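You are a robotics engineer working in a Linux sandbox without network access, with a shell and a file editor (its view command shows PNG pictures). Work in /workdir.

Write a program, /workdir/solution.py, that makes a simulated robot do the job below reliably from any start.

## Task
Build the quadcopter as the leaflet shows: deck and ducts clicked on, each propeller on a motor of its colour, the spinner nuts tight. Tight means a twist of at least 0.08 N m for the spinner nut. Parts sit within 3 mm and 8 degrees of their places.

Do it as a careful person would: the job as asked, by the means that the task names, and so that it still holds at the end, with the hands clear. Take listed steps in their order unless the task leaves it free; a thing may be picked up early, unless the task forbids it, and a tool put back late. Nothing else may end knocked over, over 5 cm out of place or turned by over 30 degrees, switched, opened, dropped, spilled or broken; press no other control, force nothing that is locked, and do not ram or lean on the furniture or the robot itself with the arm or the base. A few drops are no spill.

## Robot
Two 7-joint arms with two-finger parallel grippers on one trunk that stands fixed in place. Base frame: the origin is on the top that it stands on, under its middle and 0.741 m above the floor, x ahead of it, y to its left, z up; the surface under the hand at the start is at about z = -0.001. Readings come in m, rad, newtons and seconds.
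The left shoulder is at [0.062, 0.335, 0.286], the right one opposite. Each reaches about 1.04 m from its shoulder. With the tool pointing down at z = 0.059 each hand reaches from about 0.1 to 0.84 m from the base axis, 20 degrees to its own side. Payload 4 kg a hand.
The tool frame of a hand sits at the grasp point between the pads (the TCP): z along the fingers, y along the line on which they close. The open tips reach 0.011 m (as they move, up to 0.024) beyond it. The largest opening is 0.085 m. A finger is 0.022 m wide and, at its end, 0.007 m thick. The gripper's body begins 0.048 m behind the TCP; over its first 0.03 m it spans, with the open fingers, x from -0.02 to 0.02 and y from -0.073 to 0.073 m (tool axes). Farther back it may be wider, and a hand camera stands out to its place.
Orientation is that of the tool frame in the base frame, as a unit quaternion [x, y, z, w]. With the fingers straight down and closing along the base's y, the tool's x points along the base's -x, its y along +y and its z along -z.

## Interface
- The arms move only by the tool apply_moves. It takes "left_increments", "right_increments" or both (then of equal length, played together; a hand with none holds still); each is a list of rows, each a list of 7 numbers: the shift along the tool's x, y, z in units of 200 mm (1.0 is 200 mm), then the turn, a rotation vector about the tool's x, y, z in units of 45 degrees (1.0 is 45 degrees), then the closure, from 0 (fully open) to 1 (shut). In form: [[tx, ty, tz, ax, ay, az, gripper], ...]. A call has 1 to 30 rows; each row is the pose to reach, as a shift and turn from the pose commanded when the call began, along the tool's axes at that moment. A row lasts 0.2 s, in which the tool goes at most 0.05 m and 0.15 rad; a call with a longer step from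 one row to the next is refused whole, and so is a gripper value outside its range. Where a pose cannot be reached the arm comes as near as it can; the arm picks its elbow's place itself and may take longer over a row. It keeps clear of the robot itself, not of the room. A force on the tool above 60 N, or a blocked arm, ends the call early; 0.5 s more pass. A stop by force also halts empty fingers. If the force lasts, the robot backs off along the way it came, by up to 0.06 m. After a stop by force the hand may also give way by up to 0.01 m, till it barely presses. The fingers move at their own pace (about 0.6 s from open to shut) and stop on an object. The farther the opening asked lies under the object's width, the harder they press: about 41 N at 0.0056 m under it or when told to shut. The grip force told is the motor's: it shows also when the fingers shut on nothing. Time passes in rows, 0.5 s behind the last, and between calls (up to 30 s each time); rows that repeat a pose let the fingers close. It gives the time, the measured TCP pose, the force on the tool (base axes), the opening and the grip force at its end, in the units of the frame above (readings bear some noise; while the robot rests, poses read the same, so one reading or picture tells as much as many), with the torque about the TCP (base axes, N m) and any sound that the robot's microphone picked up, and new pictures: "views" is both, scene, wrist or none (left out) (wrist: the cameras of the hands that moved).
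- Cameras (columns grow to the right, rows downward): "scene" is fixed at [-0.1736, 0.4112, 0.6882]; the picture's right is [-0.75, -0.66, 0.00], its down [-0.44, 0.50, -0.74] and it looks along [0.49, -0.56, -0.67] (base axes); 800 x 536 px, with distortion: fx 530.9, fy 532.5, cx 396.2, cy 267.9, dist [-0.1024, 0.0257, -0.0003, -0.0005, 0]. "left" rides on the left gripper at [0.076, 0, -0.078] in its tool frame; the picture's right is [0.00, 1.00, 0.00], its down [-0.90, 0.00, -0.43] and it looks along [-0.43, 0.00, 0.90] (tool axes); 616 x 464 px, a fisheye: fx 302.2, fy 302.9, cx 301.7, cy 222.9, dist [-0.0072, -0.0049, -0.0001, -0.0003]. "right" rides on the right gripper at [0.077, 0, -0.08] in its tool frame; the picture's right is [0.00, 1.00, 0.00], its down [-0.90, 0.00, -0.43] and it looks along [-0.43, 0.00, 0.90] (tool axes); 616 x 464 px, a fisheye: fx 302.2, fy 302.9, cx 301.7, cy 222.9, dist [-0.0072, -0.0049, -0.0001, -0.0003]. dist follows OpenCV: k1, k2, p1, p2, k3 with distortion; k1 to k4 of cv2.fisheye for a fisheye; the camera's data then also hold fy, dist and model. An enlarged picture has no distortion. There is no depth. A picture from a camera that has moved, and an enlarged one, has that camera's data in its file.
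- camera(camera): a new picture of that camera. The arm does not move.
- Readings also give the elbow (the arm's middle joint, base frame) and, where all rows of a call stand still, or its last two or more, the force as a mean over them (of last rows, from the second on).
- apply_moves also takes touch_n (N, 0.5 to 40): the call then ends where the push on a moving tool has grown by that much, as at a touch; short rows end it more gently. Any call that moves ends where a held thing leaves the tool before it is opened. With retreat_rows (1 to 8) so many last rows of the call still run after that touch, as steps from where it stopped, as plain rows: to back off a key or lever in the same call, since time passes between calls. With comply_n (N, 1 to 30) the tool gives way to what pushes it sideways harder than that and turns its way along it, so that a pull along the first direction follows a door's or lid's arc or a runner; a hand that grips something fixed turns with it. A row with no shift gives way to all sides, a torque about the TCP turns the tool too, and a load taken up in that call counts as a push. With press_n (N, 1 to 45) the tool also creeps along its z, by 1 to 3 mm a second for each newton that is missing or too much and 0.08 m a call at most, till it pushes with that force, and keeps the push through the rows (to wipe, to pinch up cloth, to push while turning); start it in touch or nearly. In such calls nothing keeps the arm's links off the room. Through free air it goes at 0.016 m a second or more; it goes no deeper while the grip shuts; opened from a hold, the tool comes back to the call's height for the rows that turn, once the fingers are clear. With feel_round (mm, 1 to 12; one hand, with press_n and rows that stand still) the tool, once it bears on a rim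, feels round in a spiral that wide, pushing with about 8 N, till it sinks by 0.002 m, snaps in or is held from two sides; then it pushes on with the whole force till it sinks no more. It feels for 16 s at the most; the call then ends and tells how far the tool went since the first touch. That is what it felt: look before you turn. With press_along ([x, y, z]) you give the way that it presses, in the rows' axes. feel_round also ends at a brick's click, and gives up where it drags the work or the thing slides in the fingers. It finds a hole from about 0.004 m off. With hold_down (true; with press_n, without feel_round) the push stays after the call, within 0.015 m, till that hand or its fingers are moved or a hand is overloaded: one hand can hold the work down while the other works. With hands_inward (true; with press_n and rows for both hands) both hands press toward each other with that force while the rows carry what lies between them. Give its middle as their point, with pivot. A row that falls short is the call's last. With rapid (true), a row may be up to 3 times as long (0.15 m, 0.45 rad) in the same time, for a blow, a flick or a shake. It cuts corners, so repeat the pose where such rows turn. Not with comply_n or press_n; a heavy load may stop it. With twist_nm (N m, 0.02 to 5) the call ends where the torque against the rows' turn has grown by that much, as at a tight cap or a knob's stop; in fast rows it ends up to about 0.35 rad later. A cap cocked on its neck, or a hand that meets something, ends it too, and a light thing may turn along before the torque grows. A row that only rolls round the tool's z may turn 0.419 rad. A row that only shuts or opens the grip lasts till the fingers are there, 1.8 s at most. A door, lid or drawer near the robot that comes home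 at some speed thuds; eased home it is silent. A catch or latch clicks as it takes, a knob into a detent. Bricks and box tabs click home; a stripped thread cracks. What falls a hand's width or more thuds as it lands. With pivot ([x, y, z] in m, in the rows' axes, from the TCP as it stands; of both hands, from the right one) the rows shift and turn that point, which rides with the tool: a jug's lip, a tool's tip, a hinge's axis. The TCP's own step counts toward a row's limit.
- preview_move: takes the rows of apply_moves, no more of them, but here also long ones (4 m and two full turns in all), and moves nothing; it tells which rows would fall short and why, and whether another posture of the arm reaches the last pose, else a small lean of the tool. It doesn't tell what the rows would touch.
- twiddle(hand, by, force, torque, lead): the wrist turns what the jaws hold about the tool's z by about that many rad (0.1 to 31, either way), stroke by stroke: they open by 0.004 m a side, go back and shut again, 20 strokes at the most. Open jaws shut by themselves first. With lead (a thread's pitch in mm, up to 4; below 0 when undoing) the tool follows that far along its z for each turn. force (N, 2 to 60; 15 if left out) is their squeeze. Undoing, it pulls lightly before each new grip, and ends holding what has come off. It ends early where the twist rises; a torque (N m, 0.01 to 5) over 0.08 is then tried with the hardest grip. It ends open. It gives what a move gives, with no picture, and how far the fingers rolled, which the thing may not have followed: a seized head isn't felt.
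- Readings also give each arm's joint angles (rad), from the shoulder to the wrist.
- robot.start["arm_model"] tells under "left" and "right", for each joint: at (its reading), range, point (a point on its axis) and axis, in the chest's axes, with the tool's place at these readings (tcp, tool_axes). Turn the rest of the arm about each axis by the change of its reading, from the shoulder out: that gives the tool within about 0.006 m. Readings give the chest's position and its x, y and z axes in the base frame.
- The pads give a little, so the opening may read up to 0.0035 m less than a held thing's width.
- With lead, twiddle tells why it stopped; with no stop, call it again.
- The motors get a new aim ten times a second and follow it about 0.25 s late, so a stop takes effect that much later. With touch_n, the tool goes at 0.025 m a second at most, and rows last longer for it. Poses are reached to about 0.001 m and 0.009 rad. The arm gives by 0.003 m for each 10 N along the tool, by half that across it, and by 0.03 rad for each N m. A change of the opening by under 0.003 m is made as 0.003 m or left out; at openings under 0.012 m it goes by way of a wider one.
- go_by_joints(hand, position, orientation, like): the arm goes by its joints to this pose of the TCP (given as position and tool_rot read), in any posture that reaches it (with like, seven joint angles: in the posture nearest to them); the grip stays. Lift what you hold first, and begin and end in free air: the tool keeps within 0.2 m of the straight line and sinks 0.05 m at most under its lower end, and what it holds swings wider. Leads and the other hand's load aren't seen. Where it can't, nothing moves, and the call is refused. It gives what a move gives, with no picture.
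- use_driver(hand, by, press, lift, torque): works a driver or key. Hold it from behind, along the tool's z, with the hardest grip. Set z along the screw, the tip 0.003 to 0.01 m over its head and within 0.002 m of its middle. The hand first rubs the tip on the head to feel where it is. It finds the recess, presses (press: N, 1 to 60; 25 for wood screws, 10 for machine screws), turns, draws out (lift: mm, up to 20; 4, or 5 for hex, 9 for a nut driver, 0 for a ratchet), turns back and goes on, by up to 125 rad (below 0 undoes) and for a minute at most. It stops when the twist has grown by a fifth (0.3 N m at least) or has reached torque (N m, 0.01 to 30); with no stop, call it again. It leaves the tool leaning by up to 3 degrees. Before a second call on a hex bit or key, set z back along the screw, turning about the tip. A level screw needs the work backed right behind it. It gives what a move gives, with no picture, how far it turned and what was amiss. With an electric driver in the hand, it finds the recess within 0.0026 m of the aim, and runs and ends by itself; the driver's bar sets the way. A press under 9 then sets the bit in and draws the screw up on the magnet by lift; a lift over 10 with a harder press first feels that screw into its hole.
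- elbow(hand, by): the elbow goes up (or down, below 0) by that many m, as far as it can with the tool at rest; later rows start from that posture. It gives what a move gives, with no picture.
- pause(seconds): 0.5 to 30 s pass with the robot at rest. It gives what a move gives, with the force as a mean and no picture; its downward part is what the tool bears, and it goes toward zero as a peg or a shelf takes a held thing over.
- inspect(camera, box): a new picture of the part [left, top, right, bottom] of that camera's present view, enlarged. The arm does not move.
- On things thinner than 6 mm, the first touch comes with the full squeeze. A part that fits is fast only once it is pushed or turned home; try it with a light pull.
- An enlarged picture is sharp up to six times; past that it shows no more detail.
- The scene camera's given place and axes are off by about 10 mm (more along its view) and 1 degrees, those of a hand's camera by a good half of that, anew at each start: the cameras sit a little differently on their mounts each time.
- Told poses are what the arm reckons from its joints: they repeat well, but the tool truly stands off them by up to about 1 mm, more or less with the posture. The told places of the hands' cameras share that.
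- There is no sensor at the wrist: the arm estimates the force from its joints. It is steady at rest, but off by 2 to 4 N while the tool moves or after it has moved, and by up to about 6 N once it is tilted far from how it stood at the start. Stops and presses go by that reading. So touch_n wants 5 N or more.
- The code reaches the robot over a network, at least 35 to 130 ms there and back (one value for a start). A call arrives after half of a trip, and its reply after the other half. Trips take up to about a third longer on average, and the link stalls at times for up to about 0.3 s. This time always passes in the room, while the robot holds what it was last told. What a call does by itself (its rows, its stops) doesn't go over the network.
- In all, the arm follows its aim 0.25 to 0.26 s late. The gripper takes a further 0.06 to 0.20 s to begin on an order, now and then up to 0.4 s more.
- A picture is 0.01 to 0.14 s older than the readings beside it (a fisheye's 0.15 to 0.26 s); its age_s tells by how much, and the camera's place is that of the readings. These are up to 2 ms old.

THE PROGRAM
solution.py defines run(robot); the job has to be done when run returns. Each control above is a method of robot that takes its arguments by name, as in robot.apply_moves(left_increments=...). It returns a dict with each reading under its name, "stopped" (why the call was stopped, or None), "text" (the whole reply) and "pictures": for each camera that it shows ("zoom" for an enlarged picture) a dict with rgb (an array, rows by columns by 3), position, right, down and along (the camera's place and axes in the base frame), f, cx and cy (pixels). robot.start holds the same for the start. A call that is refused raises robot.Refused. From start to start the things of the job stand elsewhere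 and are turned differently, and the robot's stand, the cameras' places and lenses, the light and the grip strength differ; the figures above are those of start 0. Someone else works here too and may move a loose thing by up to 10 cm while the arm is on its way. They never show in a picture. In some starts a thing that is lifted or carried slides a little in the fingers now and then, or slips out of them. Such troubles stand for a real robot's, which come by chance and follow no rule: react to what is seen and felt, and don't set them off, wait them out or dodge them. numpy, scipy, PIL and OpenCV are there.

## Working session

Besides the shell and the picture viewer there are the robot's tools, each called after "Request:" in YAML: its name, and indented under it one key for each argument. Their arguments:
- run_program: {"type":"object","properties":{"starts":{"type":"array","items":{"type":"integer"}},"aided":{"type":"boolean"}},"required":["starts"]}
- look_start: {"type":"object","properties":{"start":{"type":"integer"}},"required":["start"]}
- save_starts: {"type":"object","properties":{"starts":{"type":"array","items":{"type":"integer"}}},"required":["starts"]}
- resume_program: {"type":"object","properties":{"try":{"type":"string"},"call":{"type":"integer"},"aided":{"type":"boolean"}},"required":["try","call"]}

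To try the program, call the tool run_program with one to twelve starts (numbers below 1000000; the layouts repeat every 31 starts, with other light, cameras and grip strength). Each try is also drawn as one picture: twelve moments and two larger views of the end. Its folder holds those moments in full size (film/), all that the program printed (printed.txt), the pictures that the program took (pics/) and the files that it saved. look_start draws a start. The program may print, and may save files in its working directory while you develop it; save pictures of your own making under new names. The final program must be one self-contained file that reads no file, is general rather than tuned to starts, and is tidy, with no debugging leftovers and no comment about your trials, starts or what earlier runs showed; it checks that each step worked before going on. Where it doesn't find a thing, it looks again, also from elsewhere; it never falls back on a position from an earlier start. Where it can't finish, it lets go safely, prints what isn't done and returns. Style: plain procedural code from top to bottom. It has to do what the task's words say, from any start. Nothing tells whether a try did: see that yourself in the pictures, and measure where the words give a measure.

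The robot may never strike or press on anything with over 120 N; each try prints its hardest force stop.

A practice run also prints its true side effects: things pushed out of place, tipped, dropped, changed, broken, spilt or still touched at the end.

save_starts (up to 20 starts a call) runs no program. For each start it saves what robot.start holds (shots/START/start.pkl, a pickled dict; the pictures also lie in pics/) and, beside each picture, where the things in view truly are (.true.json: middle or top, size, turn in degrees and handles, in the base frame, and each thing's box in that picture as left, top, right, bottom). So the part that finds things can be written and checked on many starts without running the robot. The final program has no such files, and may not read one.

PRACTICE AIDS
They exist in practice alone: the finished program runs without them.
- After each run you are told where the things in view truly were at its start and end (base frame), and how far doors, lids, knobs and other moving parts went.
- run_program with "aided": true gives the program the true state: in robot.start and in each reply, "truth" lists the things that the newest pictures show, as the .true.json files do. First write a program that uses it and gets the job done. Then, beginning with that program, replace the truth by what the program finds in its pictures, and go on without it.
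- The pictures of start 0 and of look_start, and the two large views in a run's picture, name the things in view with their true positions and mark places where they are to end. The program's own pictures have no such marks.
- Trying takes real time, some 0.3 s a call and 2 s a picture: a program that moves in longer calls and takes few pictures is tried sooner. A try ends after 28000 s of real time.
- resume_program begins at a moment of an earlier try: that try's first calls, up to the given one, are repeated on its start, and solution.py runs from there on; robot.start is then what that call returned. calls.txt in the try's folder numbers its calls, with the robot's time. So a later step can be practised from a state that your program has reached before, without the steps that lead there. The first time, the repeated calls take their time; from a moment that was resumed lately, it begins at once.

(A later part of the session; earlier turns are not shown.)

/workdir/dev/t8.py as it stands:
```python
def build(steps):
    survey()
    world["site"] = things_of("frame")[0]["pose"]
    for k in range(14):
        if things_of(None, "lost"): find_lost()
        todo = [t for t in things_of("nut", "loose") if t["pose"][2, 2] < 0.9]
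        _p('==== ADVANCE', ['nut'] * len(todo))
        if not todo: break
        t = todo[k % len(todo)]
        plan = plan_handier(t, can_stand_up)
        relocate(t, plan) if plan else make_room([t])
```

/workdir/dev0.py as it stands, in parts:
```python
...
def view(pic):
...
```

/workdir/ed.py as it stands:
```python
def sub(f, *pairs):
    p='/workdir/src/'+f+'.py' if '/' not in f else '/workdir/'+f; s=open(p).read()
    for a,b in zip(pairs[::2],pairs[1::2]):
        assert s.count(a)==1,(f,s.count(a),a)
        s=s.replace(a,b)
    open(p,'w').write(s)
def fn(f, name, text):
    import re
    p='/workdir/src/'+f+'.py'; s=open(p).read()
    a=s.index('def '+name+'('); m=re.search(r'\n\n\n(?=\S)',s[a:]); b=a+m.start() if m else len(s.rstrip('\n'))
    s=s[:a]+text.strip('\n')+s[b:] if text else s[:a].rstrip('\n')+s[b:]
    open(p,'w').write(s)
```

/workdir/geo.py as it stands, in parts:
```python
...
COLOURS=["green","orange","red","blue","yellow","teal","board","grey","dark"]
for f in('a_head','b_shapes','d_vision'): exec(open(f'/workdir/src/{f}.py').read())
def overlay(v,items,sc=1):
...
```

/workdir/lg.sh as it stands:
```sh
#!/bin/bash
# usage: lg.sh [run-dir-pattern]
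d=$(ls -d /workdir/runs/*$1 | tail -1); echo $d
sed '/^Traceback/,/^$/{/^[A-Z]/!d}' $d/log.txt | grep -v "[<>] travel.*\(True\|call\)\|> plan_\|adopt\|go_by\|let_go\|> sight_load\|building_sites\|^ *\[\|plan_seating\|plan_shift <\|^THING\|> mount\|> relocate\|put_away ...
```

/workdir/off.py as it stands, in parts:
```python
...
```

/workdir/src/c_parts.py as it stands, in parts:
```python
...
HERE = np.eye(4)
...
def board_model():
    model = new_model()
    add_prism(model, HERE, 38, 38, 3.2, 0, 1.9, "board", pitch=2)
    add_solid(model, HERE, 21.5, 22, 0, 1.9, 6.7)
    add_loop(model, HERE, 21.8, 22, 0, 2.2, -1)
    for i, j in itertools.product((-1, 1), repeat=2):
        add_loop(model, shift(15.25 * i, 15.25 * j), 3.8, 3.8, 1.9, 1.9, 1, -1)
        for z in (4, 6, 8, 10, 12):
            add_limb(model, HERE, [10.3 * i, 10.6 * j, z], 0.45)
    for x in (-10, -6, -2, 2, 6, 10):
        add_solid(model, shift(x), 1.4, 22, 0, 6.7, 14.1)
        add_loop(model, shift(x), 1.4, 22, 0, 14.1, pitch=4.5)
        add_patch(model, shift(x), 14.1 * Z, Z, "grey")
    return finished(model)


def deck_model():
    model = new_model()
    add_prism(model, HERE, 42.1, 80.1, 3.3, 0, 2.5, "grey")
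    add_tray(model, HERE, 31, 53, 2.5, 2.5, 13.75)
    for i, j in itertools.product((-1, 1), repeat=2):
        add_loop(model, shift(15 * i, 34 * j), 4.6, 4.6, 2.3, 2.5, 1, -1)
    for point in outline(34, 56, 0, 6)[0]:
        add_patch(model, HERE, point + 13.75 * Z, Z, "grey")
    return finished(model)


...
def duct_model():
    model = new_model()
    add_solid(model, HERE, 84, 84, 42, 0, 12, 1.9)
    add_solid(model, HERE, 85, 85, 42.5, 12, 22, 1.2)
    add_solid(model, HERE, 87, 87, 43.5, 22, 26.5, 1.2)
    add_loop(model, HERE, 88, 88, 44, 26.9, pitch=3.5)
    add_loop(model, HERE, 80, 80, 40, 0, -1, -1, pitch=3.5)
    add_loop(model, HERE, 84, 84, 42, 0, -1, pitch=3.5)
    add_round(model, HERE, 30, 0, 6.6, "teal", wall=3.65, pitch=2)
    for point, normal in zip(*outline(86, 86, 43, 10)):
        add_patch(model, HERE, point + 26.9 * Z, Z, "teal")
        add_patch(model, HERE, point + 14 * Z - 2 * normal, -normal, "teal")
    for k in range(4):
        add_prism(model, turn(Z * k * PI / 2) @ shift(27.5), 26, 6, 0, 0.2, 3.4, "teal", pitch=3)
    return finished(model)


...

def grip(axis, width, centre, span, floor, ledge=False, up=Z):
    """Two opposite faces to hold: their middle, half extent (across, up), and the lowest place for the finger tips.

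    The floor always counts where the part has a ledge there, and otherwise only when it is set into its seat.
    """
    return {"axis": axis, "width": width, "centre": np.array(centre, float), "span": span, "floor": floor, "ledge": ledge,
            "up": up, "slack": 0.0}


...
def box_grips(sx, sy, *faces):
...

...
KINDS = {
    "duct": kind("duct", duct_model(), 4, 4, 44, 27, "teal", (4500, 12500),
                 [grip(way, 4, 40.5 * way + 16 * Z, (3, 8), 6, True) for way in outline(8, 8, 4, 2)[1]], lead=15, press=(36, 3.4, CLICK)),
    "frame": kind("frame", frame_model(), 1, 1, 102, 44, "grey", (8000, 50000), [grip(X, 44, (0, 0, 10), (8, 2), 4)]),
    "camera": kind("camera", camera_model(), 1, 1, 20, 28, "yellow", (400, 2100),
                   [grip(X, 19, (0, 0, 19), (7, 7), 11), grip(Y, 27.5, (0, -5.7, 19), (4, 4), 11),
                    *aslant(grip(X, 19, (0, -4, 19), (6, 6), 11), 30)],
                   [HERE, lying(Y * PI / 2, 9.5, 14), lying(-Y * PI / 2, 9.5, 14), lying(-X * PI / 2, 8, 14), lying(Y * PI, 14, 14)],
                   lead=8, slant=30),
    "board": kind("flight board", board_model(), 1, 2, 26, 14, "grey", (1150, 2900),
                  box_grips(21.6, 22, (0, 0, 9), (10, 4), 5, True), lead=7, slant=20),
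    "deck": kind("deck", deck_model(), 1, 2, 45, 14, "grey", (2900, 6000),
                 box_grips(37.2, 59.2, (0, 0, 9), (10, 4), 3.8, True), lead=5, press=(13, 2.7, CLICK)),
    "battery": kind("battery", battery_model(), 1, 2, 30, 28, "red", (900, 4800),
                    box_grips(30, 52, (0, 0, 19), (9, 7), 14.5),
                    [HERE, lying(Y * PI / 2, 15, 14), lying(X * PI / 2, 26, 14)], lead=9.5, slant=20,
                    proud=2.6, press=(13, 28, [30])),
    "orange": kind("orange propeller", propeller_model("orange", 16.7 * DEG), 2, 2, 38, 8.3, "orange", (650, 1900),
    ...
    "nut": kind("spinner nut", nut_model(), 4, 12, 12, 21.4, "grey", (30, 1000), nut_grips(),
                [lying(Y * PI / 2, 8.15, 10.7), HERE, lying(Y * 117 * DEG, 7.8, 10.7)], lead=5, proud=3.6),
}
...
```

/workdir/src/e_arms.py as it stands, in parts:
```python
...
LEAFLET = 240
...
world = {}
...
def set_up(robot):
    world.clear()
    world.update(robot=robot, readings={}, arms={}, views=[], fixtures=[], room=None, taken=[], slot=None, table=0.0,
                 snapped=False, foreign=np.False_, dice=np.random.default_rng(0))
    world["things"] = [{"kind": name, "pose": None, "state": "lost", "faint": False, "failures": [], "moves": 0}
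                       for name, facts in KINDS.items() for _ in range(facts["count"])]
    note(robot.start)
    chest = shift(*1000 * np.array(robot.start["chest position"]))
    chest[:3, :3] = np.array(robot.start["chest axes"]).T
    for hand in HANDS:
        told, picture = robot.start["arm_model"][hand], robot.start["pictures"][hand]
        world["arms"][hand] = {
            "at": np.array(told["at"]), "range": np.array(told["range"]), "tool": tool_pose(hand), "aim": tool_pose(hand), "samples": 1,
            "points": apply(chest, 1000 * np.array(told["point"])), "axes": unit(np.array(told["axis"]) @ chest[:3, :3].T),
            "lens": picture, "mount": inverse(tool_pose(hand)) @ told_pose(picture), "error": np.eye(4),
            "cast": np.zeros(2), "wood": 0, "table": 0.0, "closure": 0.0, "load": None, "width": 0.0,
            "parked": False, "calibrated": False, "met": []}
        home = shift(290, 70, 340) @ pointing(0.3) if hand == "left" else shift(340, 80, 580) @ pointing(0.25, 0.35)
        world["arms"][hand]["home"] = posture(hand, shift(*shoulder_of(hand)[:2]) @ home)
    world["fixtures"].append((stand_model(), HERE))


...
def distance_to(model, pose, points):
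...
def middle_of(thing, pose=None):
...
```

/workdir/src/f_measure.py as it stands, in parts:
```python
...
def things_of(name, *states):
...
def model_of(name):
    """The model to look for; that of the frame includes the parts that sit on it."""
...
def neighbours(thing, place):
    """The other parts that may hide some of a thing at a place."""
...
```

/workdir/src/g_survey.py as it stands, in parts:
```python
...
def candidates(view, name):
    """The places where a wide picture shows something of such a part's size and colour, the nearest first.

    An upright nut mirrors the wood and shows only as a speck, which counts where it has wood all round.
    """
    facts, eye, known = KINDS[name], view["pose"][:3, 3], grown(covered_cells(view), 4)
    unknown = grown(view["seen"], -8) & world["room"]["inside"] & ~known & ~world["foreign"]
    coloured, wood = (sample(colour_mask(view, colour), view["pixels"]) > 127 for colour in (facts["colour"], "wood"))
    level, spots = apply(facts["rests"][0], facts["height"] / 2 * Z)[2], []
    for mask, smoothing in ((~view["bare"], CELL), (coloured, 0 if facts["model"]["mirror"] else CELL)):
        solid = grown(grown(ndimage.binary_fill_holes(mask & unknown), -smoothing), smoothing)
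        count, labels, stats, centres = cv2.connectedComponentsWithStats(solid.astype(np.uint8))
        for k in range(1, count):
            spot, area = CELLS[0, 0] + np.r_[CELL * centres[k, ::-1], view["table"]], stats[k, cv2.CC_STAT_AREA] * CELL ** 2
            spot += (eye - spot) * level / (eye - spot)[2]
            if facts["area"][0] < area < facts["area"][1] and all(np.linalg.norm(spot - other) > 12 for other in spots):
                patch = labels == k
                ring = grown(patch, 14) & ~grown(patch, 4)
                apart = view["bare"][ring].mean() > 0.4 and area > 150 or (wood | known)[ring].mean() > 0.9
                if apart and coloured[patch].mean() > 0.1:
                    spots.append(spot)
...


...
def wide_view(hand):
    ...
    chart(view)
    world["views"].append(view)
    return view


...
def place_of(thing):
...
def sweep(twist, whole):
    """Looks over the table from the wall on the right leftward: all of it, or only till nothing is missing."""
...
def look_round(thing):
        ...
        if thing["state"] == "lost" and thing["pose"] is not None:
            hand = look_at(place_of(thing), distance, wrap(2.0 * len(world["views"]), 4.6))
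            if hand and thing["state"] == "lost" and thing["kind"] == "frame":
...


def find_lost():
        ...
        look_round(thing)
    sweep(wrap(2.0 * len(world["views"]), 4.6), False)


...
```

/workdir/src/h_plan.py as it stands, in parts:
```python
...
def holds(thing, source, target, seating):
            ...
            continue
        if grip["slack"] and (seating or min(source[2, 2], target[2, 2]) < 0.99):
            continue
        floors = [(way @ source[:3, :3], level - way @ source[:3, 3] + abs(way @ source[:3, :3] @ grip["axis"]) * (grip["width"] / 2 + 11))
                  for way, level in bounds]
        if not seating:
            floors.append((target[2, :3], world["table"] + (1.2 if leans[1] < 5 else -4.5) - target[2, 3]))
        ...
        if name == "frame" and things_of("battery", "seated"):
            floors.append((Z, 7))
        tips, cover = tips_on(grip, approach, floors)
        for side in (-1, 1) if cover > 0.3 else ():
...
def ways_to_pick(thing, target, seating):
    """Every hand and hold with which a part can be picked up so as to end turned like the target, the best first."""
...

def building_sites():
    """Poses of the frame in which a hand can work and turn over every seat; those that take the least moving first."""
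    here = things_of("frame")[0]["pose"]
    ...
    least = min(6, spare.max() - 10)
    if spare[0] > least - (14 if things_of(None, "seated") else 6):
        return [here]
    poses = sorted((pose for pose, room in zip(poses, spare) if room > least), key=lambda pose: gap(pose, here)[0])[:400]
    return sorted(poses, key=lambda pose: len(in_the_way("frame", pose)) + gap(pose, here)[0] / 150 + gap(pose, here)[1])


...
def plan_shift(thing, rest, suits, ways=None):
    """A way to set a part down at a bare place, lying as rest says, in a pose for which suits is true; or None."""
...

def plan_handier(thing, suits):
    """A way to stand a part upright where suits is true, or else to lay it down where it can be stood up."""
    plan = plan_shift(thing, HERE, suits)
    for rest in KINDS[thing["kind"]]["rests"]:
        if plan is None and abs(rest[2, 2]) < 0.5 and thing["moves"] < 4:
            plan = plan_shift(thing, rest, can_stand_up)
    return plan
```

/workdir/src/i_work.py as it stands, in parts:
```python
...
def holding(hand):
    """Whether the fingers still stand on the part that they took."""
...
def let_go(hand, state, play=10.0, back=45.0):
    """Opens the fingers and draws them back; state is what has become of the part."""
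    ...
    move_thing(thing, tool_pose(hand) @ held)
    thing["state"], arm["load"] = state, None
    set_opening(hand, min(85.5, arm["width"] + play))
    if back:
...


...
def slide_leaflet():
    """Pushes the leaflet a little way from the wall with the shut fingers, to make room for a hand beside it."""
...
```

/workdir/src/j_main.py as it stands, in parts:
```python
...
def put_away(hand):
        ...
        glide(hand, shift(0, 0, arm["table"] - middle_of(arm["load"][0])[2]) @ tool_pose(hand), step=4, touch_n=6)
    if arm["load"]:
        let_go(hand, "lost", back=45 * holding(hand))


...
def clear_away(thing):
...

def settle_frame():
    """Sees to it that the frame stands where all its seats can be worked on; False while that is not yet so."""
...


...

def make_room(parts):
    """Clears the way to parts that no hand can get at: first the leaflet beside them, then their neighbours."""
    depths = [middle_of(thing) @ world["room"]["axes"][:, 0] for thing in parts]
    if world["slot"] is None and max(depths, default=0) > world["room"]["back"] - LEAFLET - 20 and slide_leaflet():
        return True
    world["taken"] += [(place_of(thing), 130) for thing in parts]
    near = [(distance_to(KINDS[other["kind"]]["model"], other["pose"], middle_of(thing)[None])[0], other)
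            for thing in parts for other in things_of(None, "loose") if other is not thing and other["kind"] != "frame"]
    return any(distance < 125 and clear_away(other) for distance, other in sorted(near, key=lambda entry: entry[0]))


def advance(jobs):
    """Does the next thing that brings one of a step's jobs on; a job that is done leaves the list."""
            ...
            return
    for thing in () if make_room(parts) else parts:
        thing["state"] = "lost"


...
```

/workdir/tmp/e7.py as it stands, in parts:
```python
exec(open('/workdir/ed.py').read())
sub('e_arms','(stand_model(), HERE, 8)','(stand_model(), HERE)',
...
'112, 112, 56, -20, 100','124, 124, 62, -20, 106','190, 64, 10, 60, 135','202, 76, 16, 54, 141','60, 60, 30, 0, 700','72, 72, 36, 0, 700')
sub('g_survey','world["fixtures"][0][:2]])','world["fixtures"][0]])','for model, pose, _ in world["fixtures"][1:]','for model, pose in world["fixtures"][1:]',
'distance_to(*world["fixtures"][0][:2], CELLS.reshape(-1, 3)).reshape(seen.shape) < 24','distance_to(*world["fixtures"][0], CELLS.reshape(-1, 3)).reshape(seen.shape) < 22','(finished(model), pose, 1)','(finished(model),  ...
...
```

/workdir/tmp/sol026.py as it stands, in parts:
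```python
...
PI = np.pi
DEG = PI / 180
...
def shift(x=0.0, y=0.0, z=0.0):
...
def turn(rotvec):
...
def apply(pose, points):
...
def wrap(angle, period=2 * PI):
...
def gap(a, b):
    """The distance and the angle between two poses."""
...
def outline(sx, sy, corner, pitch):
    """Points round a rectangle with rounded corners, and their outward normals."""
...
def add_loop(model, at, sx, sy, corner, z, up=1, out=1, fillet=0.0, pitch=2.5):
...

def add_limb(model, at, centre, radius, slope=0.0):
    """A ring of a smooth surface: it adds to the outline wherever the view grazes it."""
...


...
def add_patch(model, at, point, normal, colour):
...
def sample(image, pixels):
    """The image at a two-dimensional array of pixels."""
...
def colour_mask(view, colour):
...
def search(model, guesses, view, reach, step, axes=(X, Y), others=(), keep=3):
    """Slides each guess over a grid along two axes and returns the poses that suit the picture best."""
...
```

```bash
cd /workdir; cp solution.py tmp/sol031.py; python3 brief.py '031*' | cut -c1-300; ls runs/031_start50 | grep -v jpg; tail -5 runs/031_start50/log.txt | cut -c1-250; tail -4 runs/031_start50/calls.txt | cut -c1-250; cat runs/031_start50/printed.txt | tail
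```

```text
031_start36 ['TIME 2519.1 calls 1076 real 2929'] | fram.l set | came.r(170) set | came.l OK | boar.l(170) REF OK | deck.r(150) set | deck.r OK | batt.r(170) OK | duct.l OK | duct.l OK | duct.l OK | nut/90.r(120) set | nut/90.r(90) set | duct.r OK | oran.r OK | gree.r OK | oran.l(160) OK | gree.r(170
031_start38 ['TIME 2263.5 calls 852 real 2968'] | nut/90.r(140) set | nut/90.r(130) REF REF !set | fram.r(170) set | came.r OK | boar.r(150) set | boar.r(160) OK | deck.r(160) set | deck.r OK | batt.r OK | duct.r OK | duct.r OK | duct.r OK | duct.l set | duct.r OK | oran.r OK | gree.r OK | oran.r OK
031_start43 ['TIME 2225.7 calls 802 real 2879'] | fram.l set | came.l(150) OK | boar.l OK | deck.r OK | batt.l OK | duct.l OK | duct.l OK | duct.r OK | duct.l OK | oran.r OK | gree.l(170) OK | oran.l(160) !set L | gree.l(160) OK | oran.l OK | nut/90.r(130) REF set | nut.r OK | nut/90.l(90) set | nut
031_start46 ['TIME 2046.8 calls 746 real 2792'] | came.l OK | boar.l(170) OK | deck.l !pick L | deck.l OK | batt.r(170) OK | duct.r OK | duct.r OK | duct.l OK | duct.r OK | oran.r OK | gree.r OK | oran.l OK | gree.l OK | nut/90.r(120) set | nut.l OK | nut/90.l(90w18) set | nut/90.r(120) set | nut.l 
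031_start47 ['TIME 2206.5 calls 783 real 2846'] | fram.l set | came.r(140) set | came.l feel OK | boar.l OK | deck.r(170) set | deck.r OK | batt.r(170) OK | nut/90.r(130) set | duct.l OK | duct.l OK | duct.l OK | duct.r OK | oran.r(160) OK | gree.r OK | oran.r OK | gree.r OK | nut.l OK | nut/90.l(15
031_start48 ['TIME 2457.1 calls 928 real 3057'] | duct.l set | fram.r(170) set | came.r(150) REF OK | boar.r(170) OK | deck.r(160) set | deck.l !pick L | deck.l OK | batt.r OK | duct.l OK | duct.r OK | duct.l OK | duct.l OK | oran.r OK | gree.r OK | oran.r(170) OK | gree.r(160) OK | nut/90.r(150) se
031_start49 ['TIME 2148.8 calls 762 real 2875'] | came.r feel OK | boar.r OK | deck.l feel OK | batt.l(160) feel OK | duct.l feel OK | duct.l OK | duct.r OK | duct.r OK | oran.l feel OK | gree.l feel OK | oran.r OK | gree.r OK | nut/90.r(140) set | nut.r OK | nut/90.r(130) set | nut.r OK | nut/90.r(
031_start50 ['TIME 198.7 calls 95 real 297'] | came.l OK | boar.l(160) DROP#133 !travel !insert L11 | fram.l set L11 room L11 room L11 room L11 room L11 room L11 room L11 room L4
031_start51 ['TIME 2223.2 calls 791 real 2831'] | came.r(160) OK | boar.l OK | deck.l(170) set | deck.l OK | batt.r(170) DROP#214 !pick L | batt.r(170) DROP#233 !travel !insert L | batt.r(170) OK | duct.l OK | duct.l OK | duct.l OK | duct.r OK | oran.l OK | gree.l OK | oran.r OK | gree.r OK | nut/90
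031_start68 ['TIME 2081.6 calls 749 real 2719'] | fram.l set | came.l(170) OK | boar.r(170) OK | deck.r(170) set | deck.l OK | batt.l(130) set | batt.l OK | duct.l OK | duct.l OK | duct.l OK | duct.r OK | oran.r OK | gree.r(160) OK | oran.l(150) REF REF OK | gree.r OK | nut/90.r(120) set | nut.l OK 
031_start73 ['TIME 2293.1 calls 870 real 2927'] | fram.l(170) set | came.r(170) OK | boar.r(150) set | boar.r OK | deck.r(140) set | deck.r OK | batt.l(170) OK | duct.l feel OK | duct.r OK | duct.r OK | duct.l OK | oran.r OK | gree.r OK | oran.r OK | gree.r(170) OK | nut/90.r(70w18) set | nut/90.l(1
031_start95 ['TIME 2175.9 calls 791 real 2901'] | came.l !pick L2 | boar.l OK | came.r OK | deck.r(170) set | deck.l OK | batt.l(160) OK | nut/90.l(120) set | duct.l OK | duct.l OK | duct.l OK | duct.r OK | oran.r OK | gree.l OK | oran.l OK | gree.l OK | nut.r OK | nut/90.r(80w18) set | nut/90.l(120
calls.txt
film
film.png
log.txt
map.png
pics
printed.txt
solution.py
survey.pkl
world.pkl
  < look_round None  (43.8s)
  > sweep 1.0000000000000275 False [call 457 t 983.3]
    > look_at [ 163.02 -439.46   -6.26] 310 1.0000000000000275 [call 457 t 983.3]
      > travel right [ 163.02 -439.46  303.74] yaw -1.7 tilt 180.0 [call 457 t 983.3]
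      < travel True  (3.4s)
458 991.3 s go_by_joints
459 992.0 s apply_moves
460 992.1 s camera
461 993.7 s inspect
```

```bash
cd /workdir && bash lg.sh 031_start50 | awk '/ADVANCE/{n++} n>=2' | grep -v "recognise.*False" | cut -c1-190 | head -75
```

```text
==== ADVANCE ['board'] call 120
 > pick <board loose [ 146.13 -256.86 -6.82] yaw 84.5 tilt 0.0> <plan left w21.6 o37.6 cost 6.79 hold [ 0. -6.38 32.02] yaw -90.0 tilt 160.0 target [ 0. 4. 16.2] yaw 0.0 tilt 0.0> [call 120 
 fit 63 board e0.74 c0.65 ok [ 147.78 -256.4 -5.7 ] yaw 83.9 tilt 0.0 moved [0.46 0.46 0.1 ]
 fit 64 board e0.75 c0.63 ok [ 148.65 -256.04 -6.01] yaw 83.9 tilt 0.0 moved [ 0.87 0.36 -0.22]
 #129 {'touch_n': 7} pos [ 154.7 -256.1 25.9] F [0.6, -1.3, 1.1] open 0.0377 0.0 []
 < pick True (11.9s)
 > insert left [ 0. 4. 16.2] yaw 0.0 tilt 0.0 [call 131 t 259.6]
 SWING left delta [-0.07 0.17 0.03 -0.29 0.35 0.3 1.21] max 1.21 time 3.7 joint err 0.156 pose err [20.19 0.15]
 < travel False (3.4s)
 < insert False (3.4s)
< mount False (16.1s)
==== ADVANCE ['board'] call 134
> find_lost [call 134 t 265.6]
 > look_round <board lost [ 284.08 -194.34 72.52] yaw 22.8 tilt 0.4> [call 134 t 265.6]
 > look_at [ 284.12 -194.37 -6.26] 230 -1.599999999999997 [call 134 t 265.6]
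 > look_at [ 284.12 -194.37 -6.26] 310 0.400000000000003 [call 137 t 272.6]
 > look_at [ 284.12 -194.37 -6.26] 150 -2.2 [call 140 t 282.9]
 > sweep -0.20000000000000018 False [call 143 t 295.0]
 > look_at [ 164.42 -436.87 -6.26] 310 -0.20000000000000018 [call 143 t 295.0]
 SWING left delta [ 0.04 0. 0. 0.22 -0.01 -0.33 -0.34] max 0.34 time 1.8 joint err 0.134 pose err [0.79 0. ]
 > look_at [ 562.52 -343.13 -6.26] 310 -0.20000000000000018 [call 147 t 304.6]
 SWING left delta [-0.83 -0.19 -0. -0.13 0.08 0.68 -0.12] max 0.83 time 2.9 joint err 0.256 pose err [0.55 0.01]
 > look_at [ 512.1 -128.98 -6.26] 310 -0.20000000000000018 [call 152 t 314.1]
 > look_at [ 113.99 -222.73 -6.26] 310 -0.20000000000000018 [call 155 t 317.3]
 SWING right delta [ 0.69 -0.49 0.01 0.7 -0. 0.05 0.01] max 0.70 time 3.1 joint err 0.114 pose err [0.65 0. ]
 > look_at [63.56 -8.58 -6.26] 310 -0.20000000000000018 [call 158 t 321.2]
 > look_at [461.68 85.16 -6.26] 310 -0.20000000000000018 [call 161 t 325.6]
 > look_at [411.25 299.3 -6.26] 310 -0.20000000000000018 [call 164 t 330.1]
 > look_at [ 13.14 205.56 -6.26] 310 -0.20000000000000018 [call 167 t 333.3]
 > pick <frame loose [ 303.96 -188.68 -5.6 ] yaw 14.4 tilt 0.1> <plan left w44 o60.0 cost 1.25 hold [ 0. -0. 23.49] yaw -90.0 tilt 180.0 target [ 320. -140. -6.26] yaw -53.1 tilt 0.0> [call 
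 fit 65 frame+ e0.81 c0.74 ok [ 304.12 -188.36 -5.62] yaw 14.5 tilt 0.2 moved [0.17 0.33 0.18]
 fit 66 frame+ e0.81 c0.79 ok [ 303.97 -188.75 -5.71] yaw 14.5 tilt 0.2 moved [-0.15 -0.4 0.08]
 #181 {'touch_n': 7} pos [ 303.5 -188.9 17.2] F [1.6, -1.3, 2.2] open 0.0605 0.1 []
 < pick True (13.9s)
 > set_down left [ 320. -140. -6.26] yaw -53.1 tilt 0.0 [call 183 t 364.3]
 fit 67 frame+ e0.80 c0.89 ok [ 320.32 -140.29 29.95] yaw -53.3 tilt 0.3 moved [ 0.54 -0.06 0.22]
 < sight_load True held [-0.23 -0.38 22.89] yaw -89.9 tilt 179.7 (1.4s)
 #188 {'touch_n': 8} pos [ 319.8 -139.4 23. ] F [0.0, -0.4, 0.1] open 0.0439 43.9 []
 #189 {'touch_n': 7} pos [ 320. -139.7 17.7] F [-0.4, -2.3, 1.2] open 0.0439 44.0 []
 fit 68 frame+ e0.81 c0.84 ok [ 320.34 -139.84 -5.77] yaw -53.2 tilt 0.2 moved [0.34 0.16 0.02]
 < set_down True (13.0s)
< relocate True (26.9s)
==== ADVANCE ['board'] call 192
> find_lost [call 192 t 378.3]
 > look_round <board lost [ 284.08 -194.34 72.52] yaw 22.8 tilt 0.4> [call 192 t 378.3]
 > look_at [ 284.12 -194.37 -6.26] 230 2.000000000000001 [call 192 t 378.3]
 > look_at [ 284.12 -194.37 -6.26] 310 -0.5999999999999988 [call 195 t 390.8]
 fit 69 board e0.34 c0.20 NO [ 645.12 -281.6 -5.79] yaw 70.8 tilt 0.0 moved [-0.16 -0.18 -0. ]
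 > look_at [ 284.12 -194.37 -6.26] 150 1.4000000000000012 [call 200 t 404.9]
 > sweep -1.1999999999999984 False [call 203 t 415.2]
 > look_at [ 164.41 -436.87 -6.26] 310 -1.1999999999999984 [call 203 t 415.2]
 SWING left delta [-0.7 -0.39 -0.01 0.26 0.01 0.14 0.74] max 0.74 time 2.9 joint err 0.112 pose err [0.39 0.01]
 fit 70 board e0.44 c0.46 NO [ 173.7 -244.98 -6.71] yaw 8.0 tilt 0.0 moved [-0.5 -0.14 0.02]
 > look_at [ 563.26 -343.35 -6.26] 310 -1.1999999999999984 [call 209 t 430.2]
 > look_at [ 513.06 -130.16 -6.26] 310 -1.1999999999999984 [call 212 t 435.2]
 > look_at [ 114.18 -224.09 -6.26] 310 -1.1999999999999984 [call 215 t 439.6]
 > look_at [63.76 -9.94 -6.26] 310 -1.1999999999999984 [call 218 t 445.5]
 SWING right delta [ 0.99 0.13 0.07 -0.2 0.09 -0.18 -1.27] max 1.27 time 5.1 joint err 0.134 pose err [0.53 0. ]
 > look_at [462.64 83.98 -6.26] 310 -1.1999999999999984 [call 221 t 451.4]
 > look_at [412.44 298.17 -6.26] 310 -1.1999999999999984 [call 224 t 456.1]
 > look_at [ 13.33 204.2 -6.26] 310 -1.1999999999999984 [call 227 t 460.1]
> make_room [] [call 232 t 472.7]
< make_room False (0.0s)
==== ADVANCE ['board'] call 232
> find_lost [call 232 t 472.7]
 > look_round <board lost [ 284.08 -194.34 72.52] yaw 22.8 tilt 0.4> [call 232 t 472.7]
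 > look_at [ 284.12 -194.37 -6.26] 230 1.0000000000000027 [call 232 t 472.7]
 > look_at [ 284.12 -194.37 -6.26] 310 -1.599999999999997 [call 235 t 483.5]
 > look_at [ 284.12 -194.37 -6.26] 150 0.400000000000003 [call 238 t 492.6]
 > sweep -2.1999999999999966 False [call 241 t 501.7]
 > look_at [ 164.55 -438.24 -6.26] 310 -2.1999999999999966 [call 241 t 501.7]
 fit 71 board e0.44 c0.64 NO [ 176.28 -244.79 -6.7 ] yaw 8.1 tilt 0.0 moved [0.9 0.41 0.03]
 > look_at [ 562.66 -345.26 -6.26] 310 -2.1999999999999966 [call 245 t 512.9]
 > look_at [ 513.17 -130.9 -6.26] 310 -2.1999999999999966 [call 250 t 521.5]
 > look_at [ 112.63 -223.38 -6.26] 310 -2.1999999999999966 [call 253 t 525.1]
```

View /workdir/runs/031_start50/film.png

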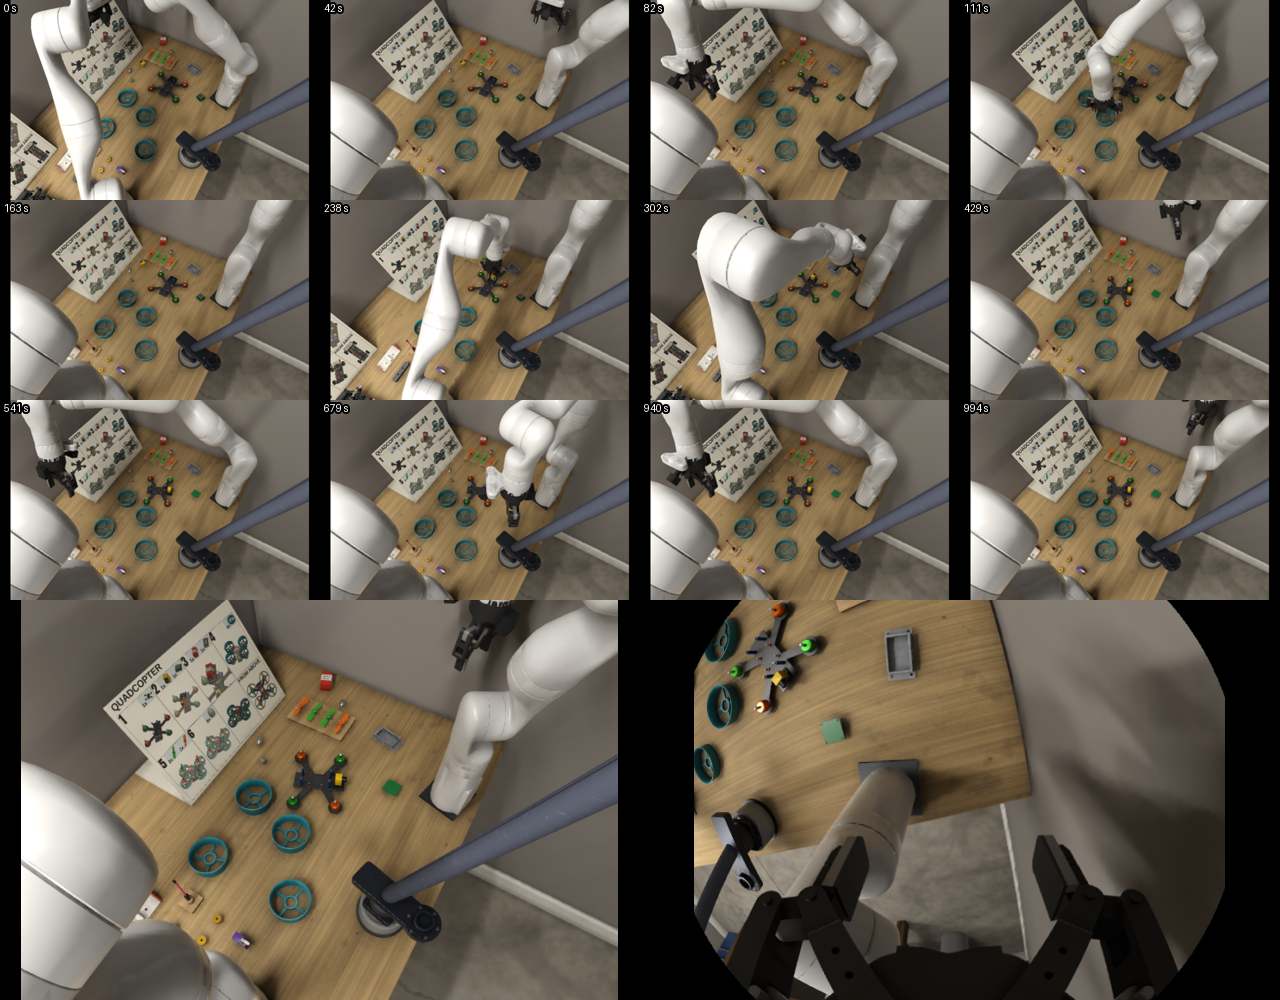

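```bash
cd /workdir && ls -la --time-style=full-iso runs/031_start50/{log.txt,world.pkl,printed.txt} runs/031_start49/{log.txt,world.pkl} | cut -c20-; ls runs/031_start50/pics | wc -l;  ls runs/031_start36/pics | wc -l; grep -c "camera$" runs/031_start{50,36,48}/calls.txt; python3 - <<'EOF'
import glob,re
for d in sorted(glob.glob('runs/02[456]*')+glob.glob('runs/031*')):
    L=open(d+'/log.txt').read().split('\n'); pick=None; phase=''
    for i,l in enumerate(L):
        if '> pick' in l: pick=l; phase='pick'
        for p in ('set_down','insert','make_fast'):
            if '> '+p in l: phase=p
        if '> let_go' in l and ' lost' in l:
            kind=re.search(r'<(\w+) loose',pick).group(1); src=re.search(r'loose (\[[^]]*\])',pick).group(1)
            at=next((re.search(r'lost (\[[^]]*\])',x).group(1) for x in L[i:] if '> look_round <'+kind in x),'')
            nxt=next((re.sub(' +',' ',x).split('moved')[0] for x in L[i:] if re.match(r' *fit \d+ '+kind,x) and ' ok ' in x),'-')
            print(d[5:],kind,phase,re.sub(' +',' ',src+' '+at),'->',nxt[8:])
EOF
```

```text
agent  120898 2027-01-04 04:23:53.370354847 +0000 runs/031_start49/log.txt
agent 4107345 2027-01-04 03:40:51.474919414 +0000 runs/031_start49/world.pkl
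agent   49410 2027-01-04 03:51:25.958946175 +0000 runs/031_start50/log.txt
agent       0 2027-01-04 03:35:53.724986555 +0000 runs/031_start50/printed.txt
agent 4106335 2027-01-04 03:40:51.335400463 +0000 runs/031_start50/world.pkl
334
680
runs/031_start50/calls.txt:105
runs/031_start36/calls.txt:25
runs/031_start48/calls.txt:31
024_start0 deck insert [355.04 110.05 -0.95] [354.38 94.92 102.53] -> deck e0.86 c1.00 ok [355.01 98.98 -1.46] yaw 80.5 tilt 0.0 
024_start0 nut pick [ 292.87 -333.56 6.83] [ 291.5 -333.72 13.07] ->  nut e0.66 c1.00 ok [ 281.53 -344.48 6.83] yaw 52.9 tilt 90.0 
024_start1 duct insert [175.87 176.24 -10.23] [316.31 57.32 147.59] ->  duct e0.83 c1.00 ok [298.97 70.51 -10.23] yaw 76.3 tilt 0.1 
024_start4 nut set_down [ 293.89 -382.99 2.14] [ 500. -217.7 204.93] ->  nut e0.68 c1.00 ok [209.05 7.7 -5.98] yaw 0.0 tilt 0.0 
025_start14 nut set_down [525.22 -21.06 -0.91] [235.38 65.04 187.12] -> nut e0.73 c1.00 ok [224.45 20.76 3.86] yaw -17.6 tilt 117.0 
025_start2 nut pick [ 562.07 -359.32 2.34] [ 562.44 -359.18 38.19] -> nut e0.81 c1.00 ok [ 585.8 -347.96 -5.83] yaw 0.0 tilt 0.0 
026_start31 nut set_down [ 439.67 -114.74 3.68] [465.47 -95.08 297.6 ] ->  nut e0.78 c1.00 ok [ 492.7 -134.83 3.67] yaw 66.9 tilt 90.0 
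026_start35 camera set_down [ 126.03 -476.97 -5.73] [ 129.05 -482.56 61.57] -> camera e0.76 c0.83 ok [ 124.56 -473.13 -5.75] yaw 99.1 tilt 0.0 
026_start35 nut insert [ 266.39 -640. -5.7 ] [ 429.61 -485.42 83.58] ->  nut e0.82 c1.00 ok [ 419.12 -498.56 6.93] yaw -159.8 tilt 117.0 
026_start40 nut set_down [ 290.97 -461.57 -0.9 ] [391.78 -60.32 131.3 ] ->  nut e0.80 c1.00 ok [450.23 -52.26 -0.92] yaw 35.9 tilt 90.0 
026_start40 nut pick [440.77 -35.02 -0.84] [439.78 -36.29 34.33] ->  nut e0.76 c1.00 ok [444.82 -22.45 -9.04] yaw 0.0 tilt 0.0 
026_start41 nut set_down [ 528.21 -384.07 0.19] [420.26 88.77 96.63] ->  nut e0.77 c1.00 ok [383.81 200.02 4.66] yaw -85.6 tilt 117.0 
026_start41 nut insert [400.28 155.12 -7.91] [409.98 119.04 95.07] ->  nut e0.83 c1.00 ok [457.77 29.7 4.67] yaw -50.2 tilt 117.0 
026_start42 board pick [385.08 -40.51 -9.38] [386.2 -40.56 24.99] -> board e0.91 c0.84 ok [384.93 -41.7 -9.35] yaw 15.8 tilt 0.1 
026_start42 nut insert [386.44 -8.48 -9.32] [ 435.18 -121.14 87.57] ->  nut e0.72 c1.00 ok [ 452.49 -123.7 -1.16] yaw -11.4 tilt 90.0 
026_start44 battery pick [ 115.08 -183.55 -10.23] [ 116.72 -183.58 20.18] -> battery e0.68 c1.00 ok [ 111.25 -181.46 -10.2 ] yaw 43.9 tilt 0.0 
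026_start44 battery insert [ 110.8 -181.7 -9.99] [ 227.3 -160.67 89.14] -> battery e0.76 c0.94 ok [ 217.59 -166.26 -10.19] yaw 124.6 tilt 0.0 
026_start45 nut set_down [235.26 16.89 8.29] [236.49 37.9 57.25] ->  nut e0.80 c1.00 ok [222.37 40.23 8.56] yaw 159.3 tilt 90.0 
031_start36 nut set_down [497.5 -2.97 8.14] [625.18 -23.45 179.09] ->  nut e0.81 c1.00 ok [636.03 46.66 7.89] yaw -95.8 tilt 90.0 
031_start36 nut set_down [ 161.49 -273.22 8.21] [313.85 -30.09 203.88] ->  nut e0.82 c1.00 ok [321.21 55.44 12.4 ] yaw 114.0 tilt 117.0 
031_start50 board insert [ 146.13 -256.86 -6.82] [ 284.08 -194.34 72.52] -> 
031_start51 battery pick [ 579.35 -441.37 -2.47] [ 579.58 -441.12 42.89] -> battery e0.76 c1.00 ok [ 573.59 -444.73 -2.58] yaw 115.4 tilt 0.0 
031_start51 battery insert [ 573.59 -444.73 -2.58] [ 576.59 -445.06 69.12] -> battery e0.83 c1.00 ok [ 573.71 -444.65 -2.56] yaw 118.5 tilt 0.0 
031_start51 nut pick [ 289.48 -481.69 5.72] [ 290.67 -482.42 50.97] ->  nut e0.83 c1.00 ok [ 327.37 -434.12 11.08] yaw 55.3 tilt 117.0 
031_start51 nut set_down [363.92 -33.89 5.68] [369.55 -40.5 94.08] ->  nut e0.69 c1.00 ok [400.11 -79.78 -2.48] yaw -0.0 tilt 0.0 
```

```bash
cd /workdir && cp -r src src_bak7 && cat > tmp/e8.py <<'EOF'
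exec(open('/workdir/ed.py').read())
fn('c_parts','lying','')
fn('c_parts','kind','''
def lying(facts, rotation):
    """The pose of a part so turned that touches the level zero, with its middle over the origin."""
    pose, edges = rotation @ shift(0, 0, -facts["height"] / 2), facts["model"]["edges"]
    return shift(0, 0, -(apply(pose, edges[:, :3])[:, 2] - edges[:, 9]).min()) @ pose


def kind(title, model, count, symmetry, radius, height, colours, area, grips, rests=(HERE,), lead=0.0, slant=0, proud=0.0, press=None):
    """The facts about one kind of part.

    Radius and height bound the part, and area bounds its outline on the map. Rests are the ways it can lie, the usual
    one first: poses, or turns in degrees. Lead is how far it slides into its seat, with the hand leaning by up to slant
    degrees; it then still stands proud by so much. Press gives the fingers' opening, their level on the part and the
    forces that push it home.
    """
    facts = {"title": title, "model": model, "count": count, "symmetry": symmetry, "radius": radius, "height": height,
             "colours": colours.split(), "area": area, "grips": grips, "lead": lead, "slant": slant, "proud": proud, "press": press}
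    return {**facts, "rests": [rest if rest.ndim == 2 else lying(facts, turn(rest * DEG)) for rest in rests]}
''')
sub('c_parts','[HERE, lying(Y * PI / 2, 9.5, 14), lying(-Y * PI / 2, 9.5, 14), lying(-X * PI / 2, 8, 14), lying(Y * PI, 14, 14)],\n                   lead=8',
 '[HERE, 90 * Y, -90 * Y, -90 * X, 180 * Y, 48 * X], lead=8',
 '[HERE, lying(Y * PI / 2, 15, 14), lying(X * PI / 2, 26, 14)], lead=9.5, slant=20,\n                    proud','[HERE, 90 * Y, 90 * X], lead=9.5, slant=20, proud',
 '[lying(Y * PI / 2, 8.15, 10.7), HERE, lying(Y * 117 * DEG, 7.8, 10.7)]','[90 * Y, HERE, 117 * Y]',
 '''26, 14, "grey", (1150, 2900),
                  box_grips(21.6, 22, (0, 0, 9), (10, 4), 5, True), lead=7''','''26, 14, "grey board", (1150, 2900),
                  box_grips(21.6, 22, (0, 0, 9), (10, 4), 5, True) + [grip(axis, 38, (0, 0, 1), (8, 1)) for axis in (X, Y)],
                  [HERE, 180 * Y], lead=7''',
 '''(2900, 6000),
                 box_grips(37.2, 59.2, (0, 0, 9), (10, 4), 3.8, True), lead=5''','''(1400, 6000),
                 box_grips(37.2, 59.2, (0, 0, 9), (10, 4), 3.8, True) + [grip(X, 42.1, (0, 0, 1.2), (8, 1))],
                 [HERE, 180 * Y, 102 * Y], lead=5''',
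 '''for way in outline(8, 8, 4, 2)[1]], lead=15''','''for way in outline(8, 8, 4, 2)[1]]
                 + [grip(np.cross(Z, way), 6, 28 * way + 1.8 * Z, (3, 1.5)) for way in (X, -X, Y, -Y)],
                 [HERE, 180 * Y], lead=15''',
 '''        add_loop(model, shift(15.25 * i, 15.25 * j), 3.8, 3.8, 1.9, 1.9, 1, -1)
''','''        add_hole(model, shift(15.25 * i, 15.25 * j), 3.8, 1.9)
''','''        add_patch(model, shift(x), 14.1 * Z, Z, "grey")
''','''        add_patch(model, shift(x), 14.1 * Z, Z, "grey")
        for y in (-7, 0, 7):
            add_patch(model, HERE, [x, y, 0], -Z, "board")
''','''        add_loop(model, shift(15 * i, 34 * j), 4.6, 4.6, 2.3, 2.5, 1, -1)
''','''        add_hole(model, shift(15 * i, 34 * j), 4.6, 2.5)
''','''        add_patch(model, HERE, point + 13.75 * Z, Z, "grey")
''','''        add_patch(model, HERE, point + 13.75 * Z, Z, "grey")
        add_patch(model, HERE, point, -Z, "grey")
''','''        add_patch(model, HERE, point + 26.9 * Z, Z, "teal")
''','''        add_patch(model, HERE, point + 26.9 * Z, Z, "teal")
        add_patch(model, HERE, point - 2 * normal, -Z, "teal")
''','def grip(axis, width, centre, span, floor, ledge=False, up=Z):','def grip(axis, width, centre, span, floor=None, ledge=False, up=Z):',
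'''only when it is set into its seat.
''','''only when it is set into its seat.
    A grip without a floor is for taking the part from its underside.
''')
sub('b_shapes','''def add_limb(''','''def add_hole(model, at, diameter, depth):
    for z, up in ((0, -1), (depth, 1)):
        add_loop(model, at, diameter, diameter, diameter / 2, z, up, -1)


def add_limb(''')
sub('h_plan','''        if grip["slack"] and (seating or min(source[2, 2], target[2, 2]) < 0.99):
            continue
''','''        if grip["slack"] and (seating or min(source[2, 2], target[2, 2]) < 0.99):
            continue
        if approach[2] > 0.01 if grip["ledge"] else grip["floor"] is None and (seating or approach[2] < 0):
            continue
''','''            floors.append((Z, 7))
''','''            floors.append((Z, 7 + leans[0]))
''')
fn('h_plan','can_stand_up','''
def next_rests(thing):
    """The ways to set a part down that bring it nearer to upright; a flat one on its back is leant so that it falls over."""
    facts = KINDS[thing["kind"]]
    if thing["pose"][2, 2] > -0.6:
        return [HERE]
    if facts["height"] > 0.8 * facts["radius"]:
        return [rest for rest in facts["rests"] if abs(rest[2, 2]) < 0.1]
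    return [lying(facts, turn(way * tilt * DEG)) for tilt in (50, 60) for way in (X, -X, Y, -Y)]


def can_stand_up(thing):
    return any(ways_to_pick(thing, shift(0, 0, world["table"]) @ rest, False) for rest in next_rests(thing))
''')
fn('h_plan','plan_handier','''
def plan_handier(thing, suits):
    """A way to stand a part upright where suits is true, or else to lay it down where it can be stood up."""
    alike = [rest for rest in KINDS[thing["kind"]]["rests"] if rest[2, 2] < 0.9 and rest[2, :3] @ thing["pose"][2, :3] > 0.6]
    plans = (plan_shift(thing, rest, suits if rest is HERE else can_stand_up) for rest in next_rests(thing) + alike * (thing["moves"] < 6))
    return next(filter(None, plans), None)
''')
sub('h_plan','def building_sites():','def building_sites(away):',
 '''turn over every seat; those that take the least moving first."""''','''turn over every seat; first those about so far from where it is."""''',
 'if spare[0] > least -','if not away and spare[0] > least -',
 'key=lambda pose: gap(pose, here)[0])[:400]','key=lambda pose: abs(gap(pose, here)[0] - away))[:400]',
 '+ gap(pose, here)[0] / 150 +','+ abs(gap(pose, here)[0] - away) / 150 +')
sub('j_main','def settle_frame():','def settle_frame(away=0):','building_sites()','building_sites(away)',
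'''    for thing in () if make_room(parts) else parts:
        thing["state"] = "lost"
''','''    if not make_room(parts + [thing for thing in things_of(name, "lost") if thing["dropped"]]):
        for thing in parts:
            thing["state"] = "lost"
''','''    if arm["load"]:
        let_go(hand, "lost", back=45 * holding(hand))''','''    if arm["load"]:
        let_go(hand, "lost", back=45 * holding(hand))''')
fn('j_main','make_room','''
def make_room(parts):
    """Clears the way to parts that no hand or camera can get at: first the leaflet beside them, then their neighbours."""
    depths = [middle_of(thing) @ world["room"]["axes"][:, 0] for thing in parts]
    if world["slot"] is None and max(depths, default=0) > world["room"]["back"] - LEAFLET - 20 and slide_leaflet():
        return True
    world["taken"] += [(place_of(thing), 130) for thing in parts]
    near = [(distance_to(model_of(other["kind"]), other["pose"], place_of(thing)[None])[0] + 70 * (other["kind"] == "frame"), other)
            for thing in parts for other in things_of(None, "loose") if other is not thing and other["moves"] < 4]
    return any(distance < 125 and (not settle_frame(220) if other["kind"] == "frame" else clear_away(other))
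               for distance, other in sorted(near, key=lambda entry: entry[0]))
''')
sub('i_work','''    thing["state"], arm["load"] = state, None
''','''    thing.update(state=state, dropped=thing["dropped"] or state == "lost")
    arm["load"] = None
''')
sub('e_arms','"faint": False, "failures"','"faint": False, "dropped": False, "failures"')
sub('g_survey','''    coloured, wood = (sample(colour_mask(view, colour), view["pixels"]) > 127 for colour in (facts["colour"], "wood"))
''','''    coloured, wood = (np.any([sample(colour_mask(view, colour), view["pixels"]) > 127 for colour in colours], axis=0)
                      for colours in (facts["colours"], ["wood"]))
''','distance, wrap(2.0 * len(world["views"]), 4.6))','distance, world["dice"].uniform(-2.3, 2.3))','sweep(wrap(2.0 * len(world["views"]), 4.6), False)','sweep(world["dice"].uniform(-2.3, 2.3), False)',
'''    world["views"].append(view)
''','''    world["views"].append(view)
    del world["views"][20:-16]
''')
EOF
python3 tmp/e8.py; grep -n "colour\"\]" src/*.py; python3 - <<'EOF'
exec(open('/workdir/off.py').read())
for k,f in KINDS.items(): print(k,[(round(apply(r,f['height']/2*Z)[2],2)) for r in f['rests']])
EOF
cat dev/t8.py
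```

```text
duct [np.float64(13.5), np.float64(13.4)]
frame [np.float64(22.0)]
camera [np.float64(14.0), np.float64(9.45), np.float64(9.45), np.float64(8.0), np.float64(14.0), np.float64(15.17)]
board [np.float64(7.0), np.float64(7.1)]
deck [np.float64(7.0), np.float64(6.75), np.float64(19.65)]
battery [np.float64(14.0), np.float64(15.05), np.float64(26.0)]
orange [np.float64(20.25), np.float64(4.15)]
green [np.float64(20.25), np.float64(4.15)]
nut [np.float64(8.15), np.float64(10.7), np.float64(7.86)]
def build(steps):
    survey()
    world["site"] = things_of("frame")[0]["pose"]
    for k in range(14):
        if things_of(None, "lost"): find_lost()
        todo = [t for t in things_of("nut", "loose") if t["pose"][2, 2] < 0.9]
        _p('==== ADVANCE', ['nut'] * len(todo))
        if not todo: break
        t = todo[k % len(todo)]
        plan = plan_handier(t, can_stand_up)
        relocate(t, plan) if plan else make_room([t])
```

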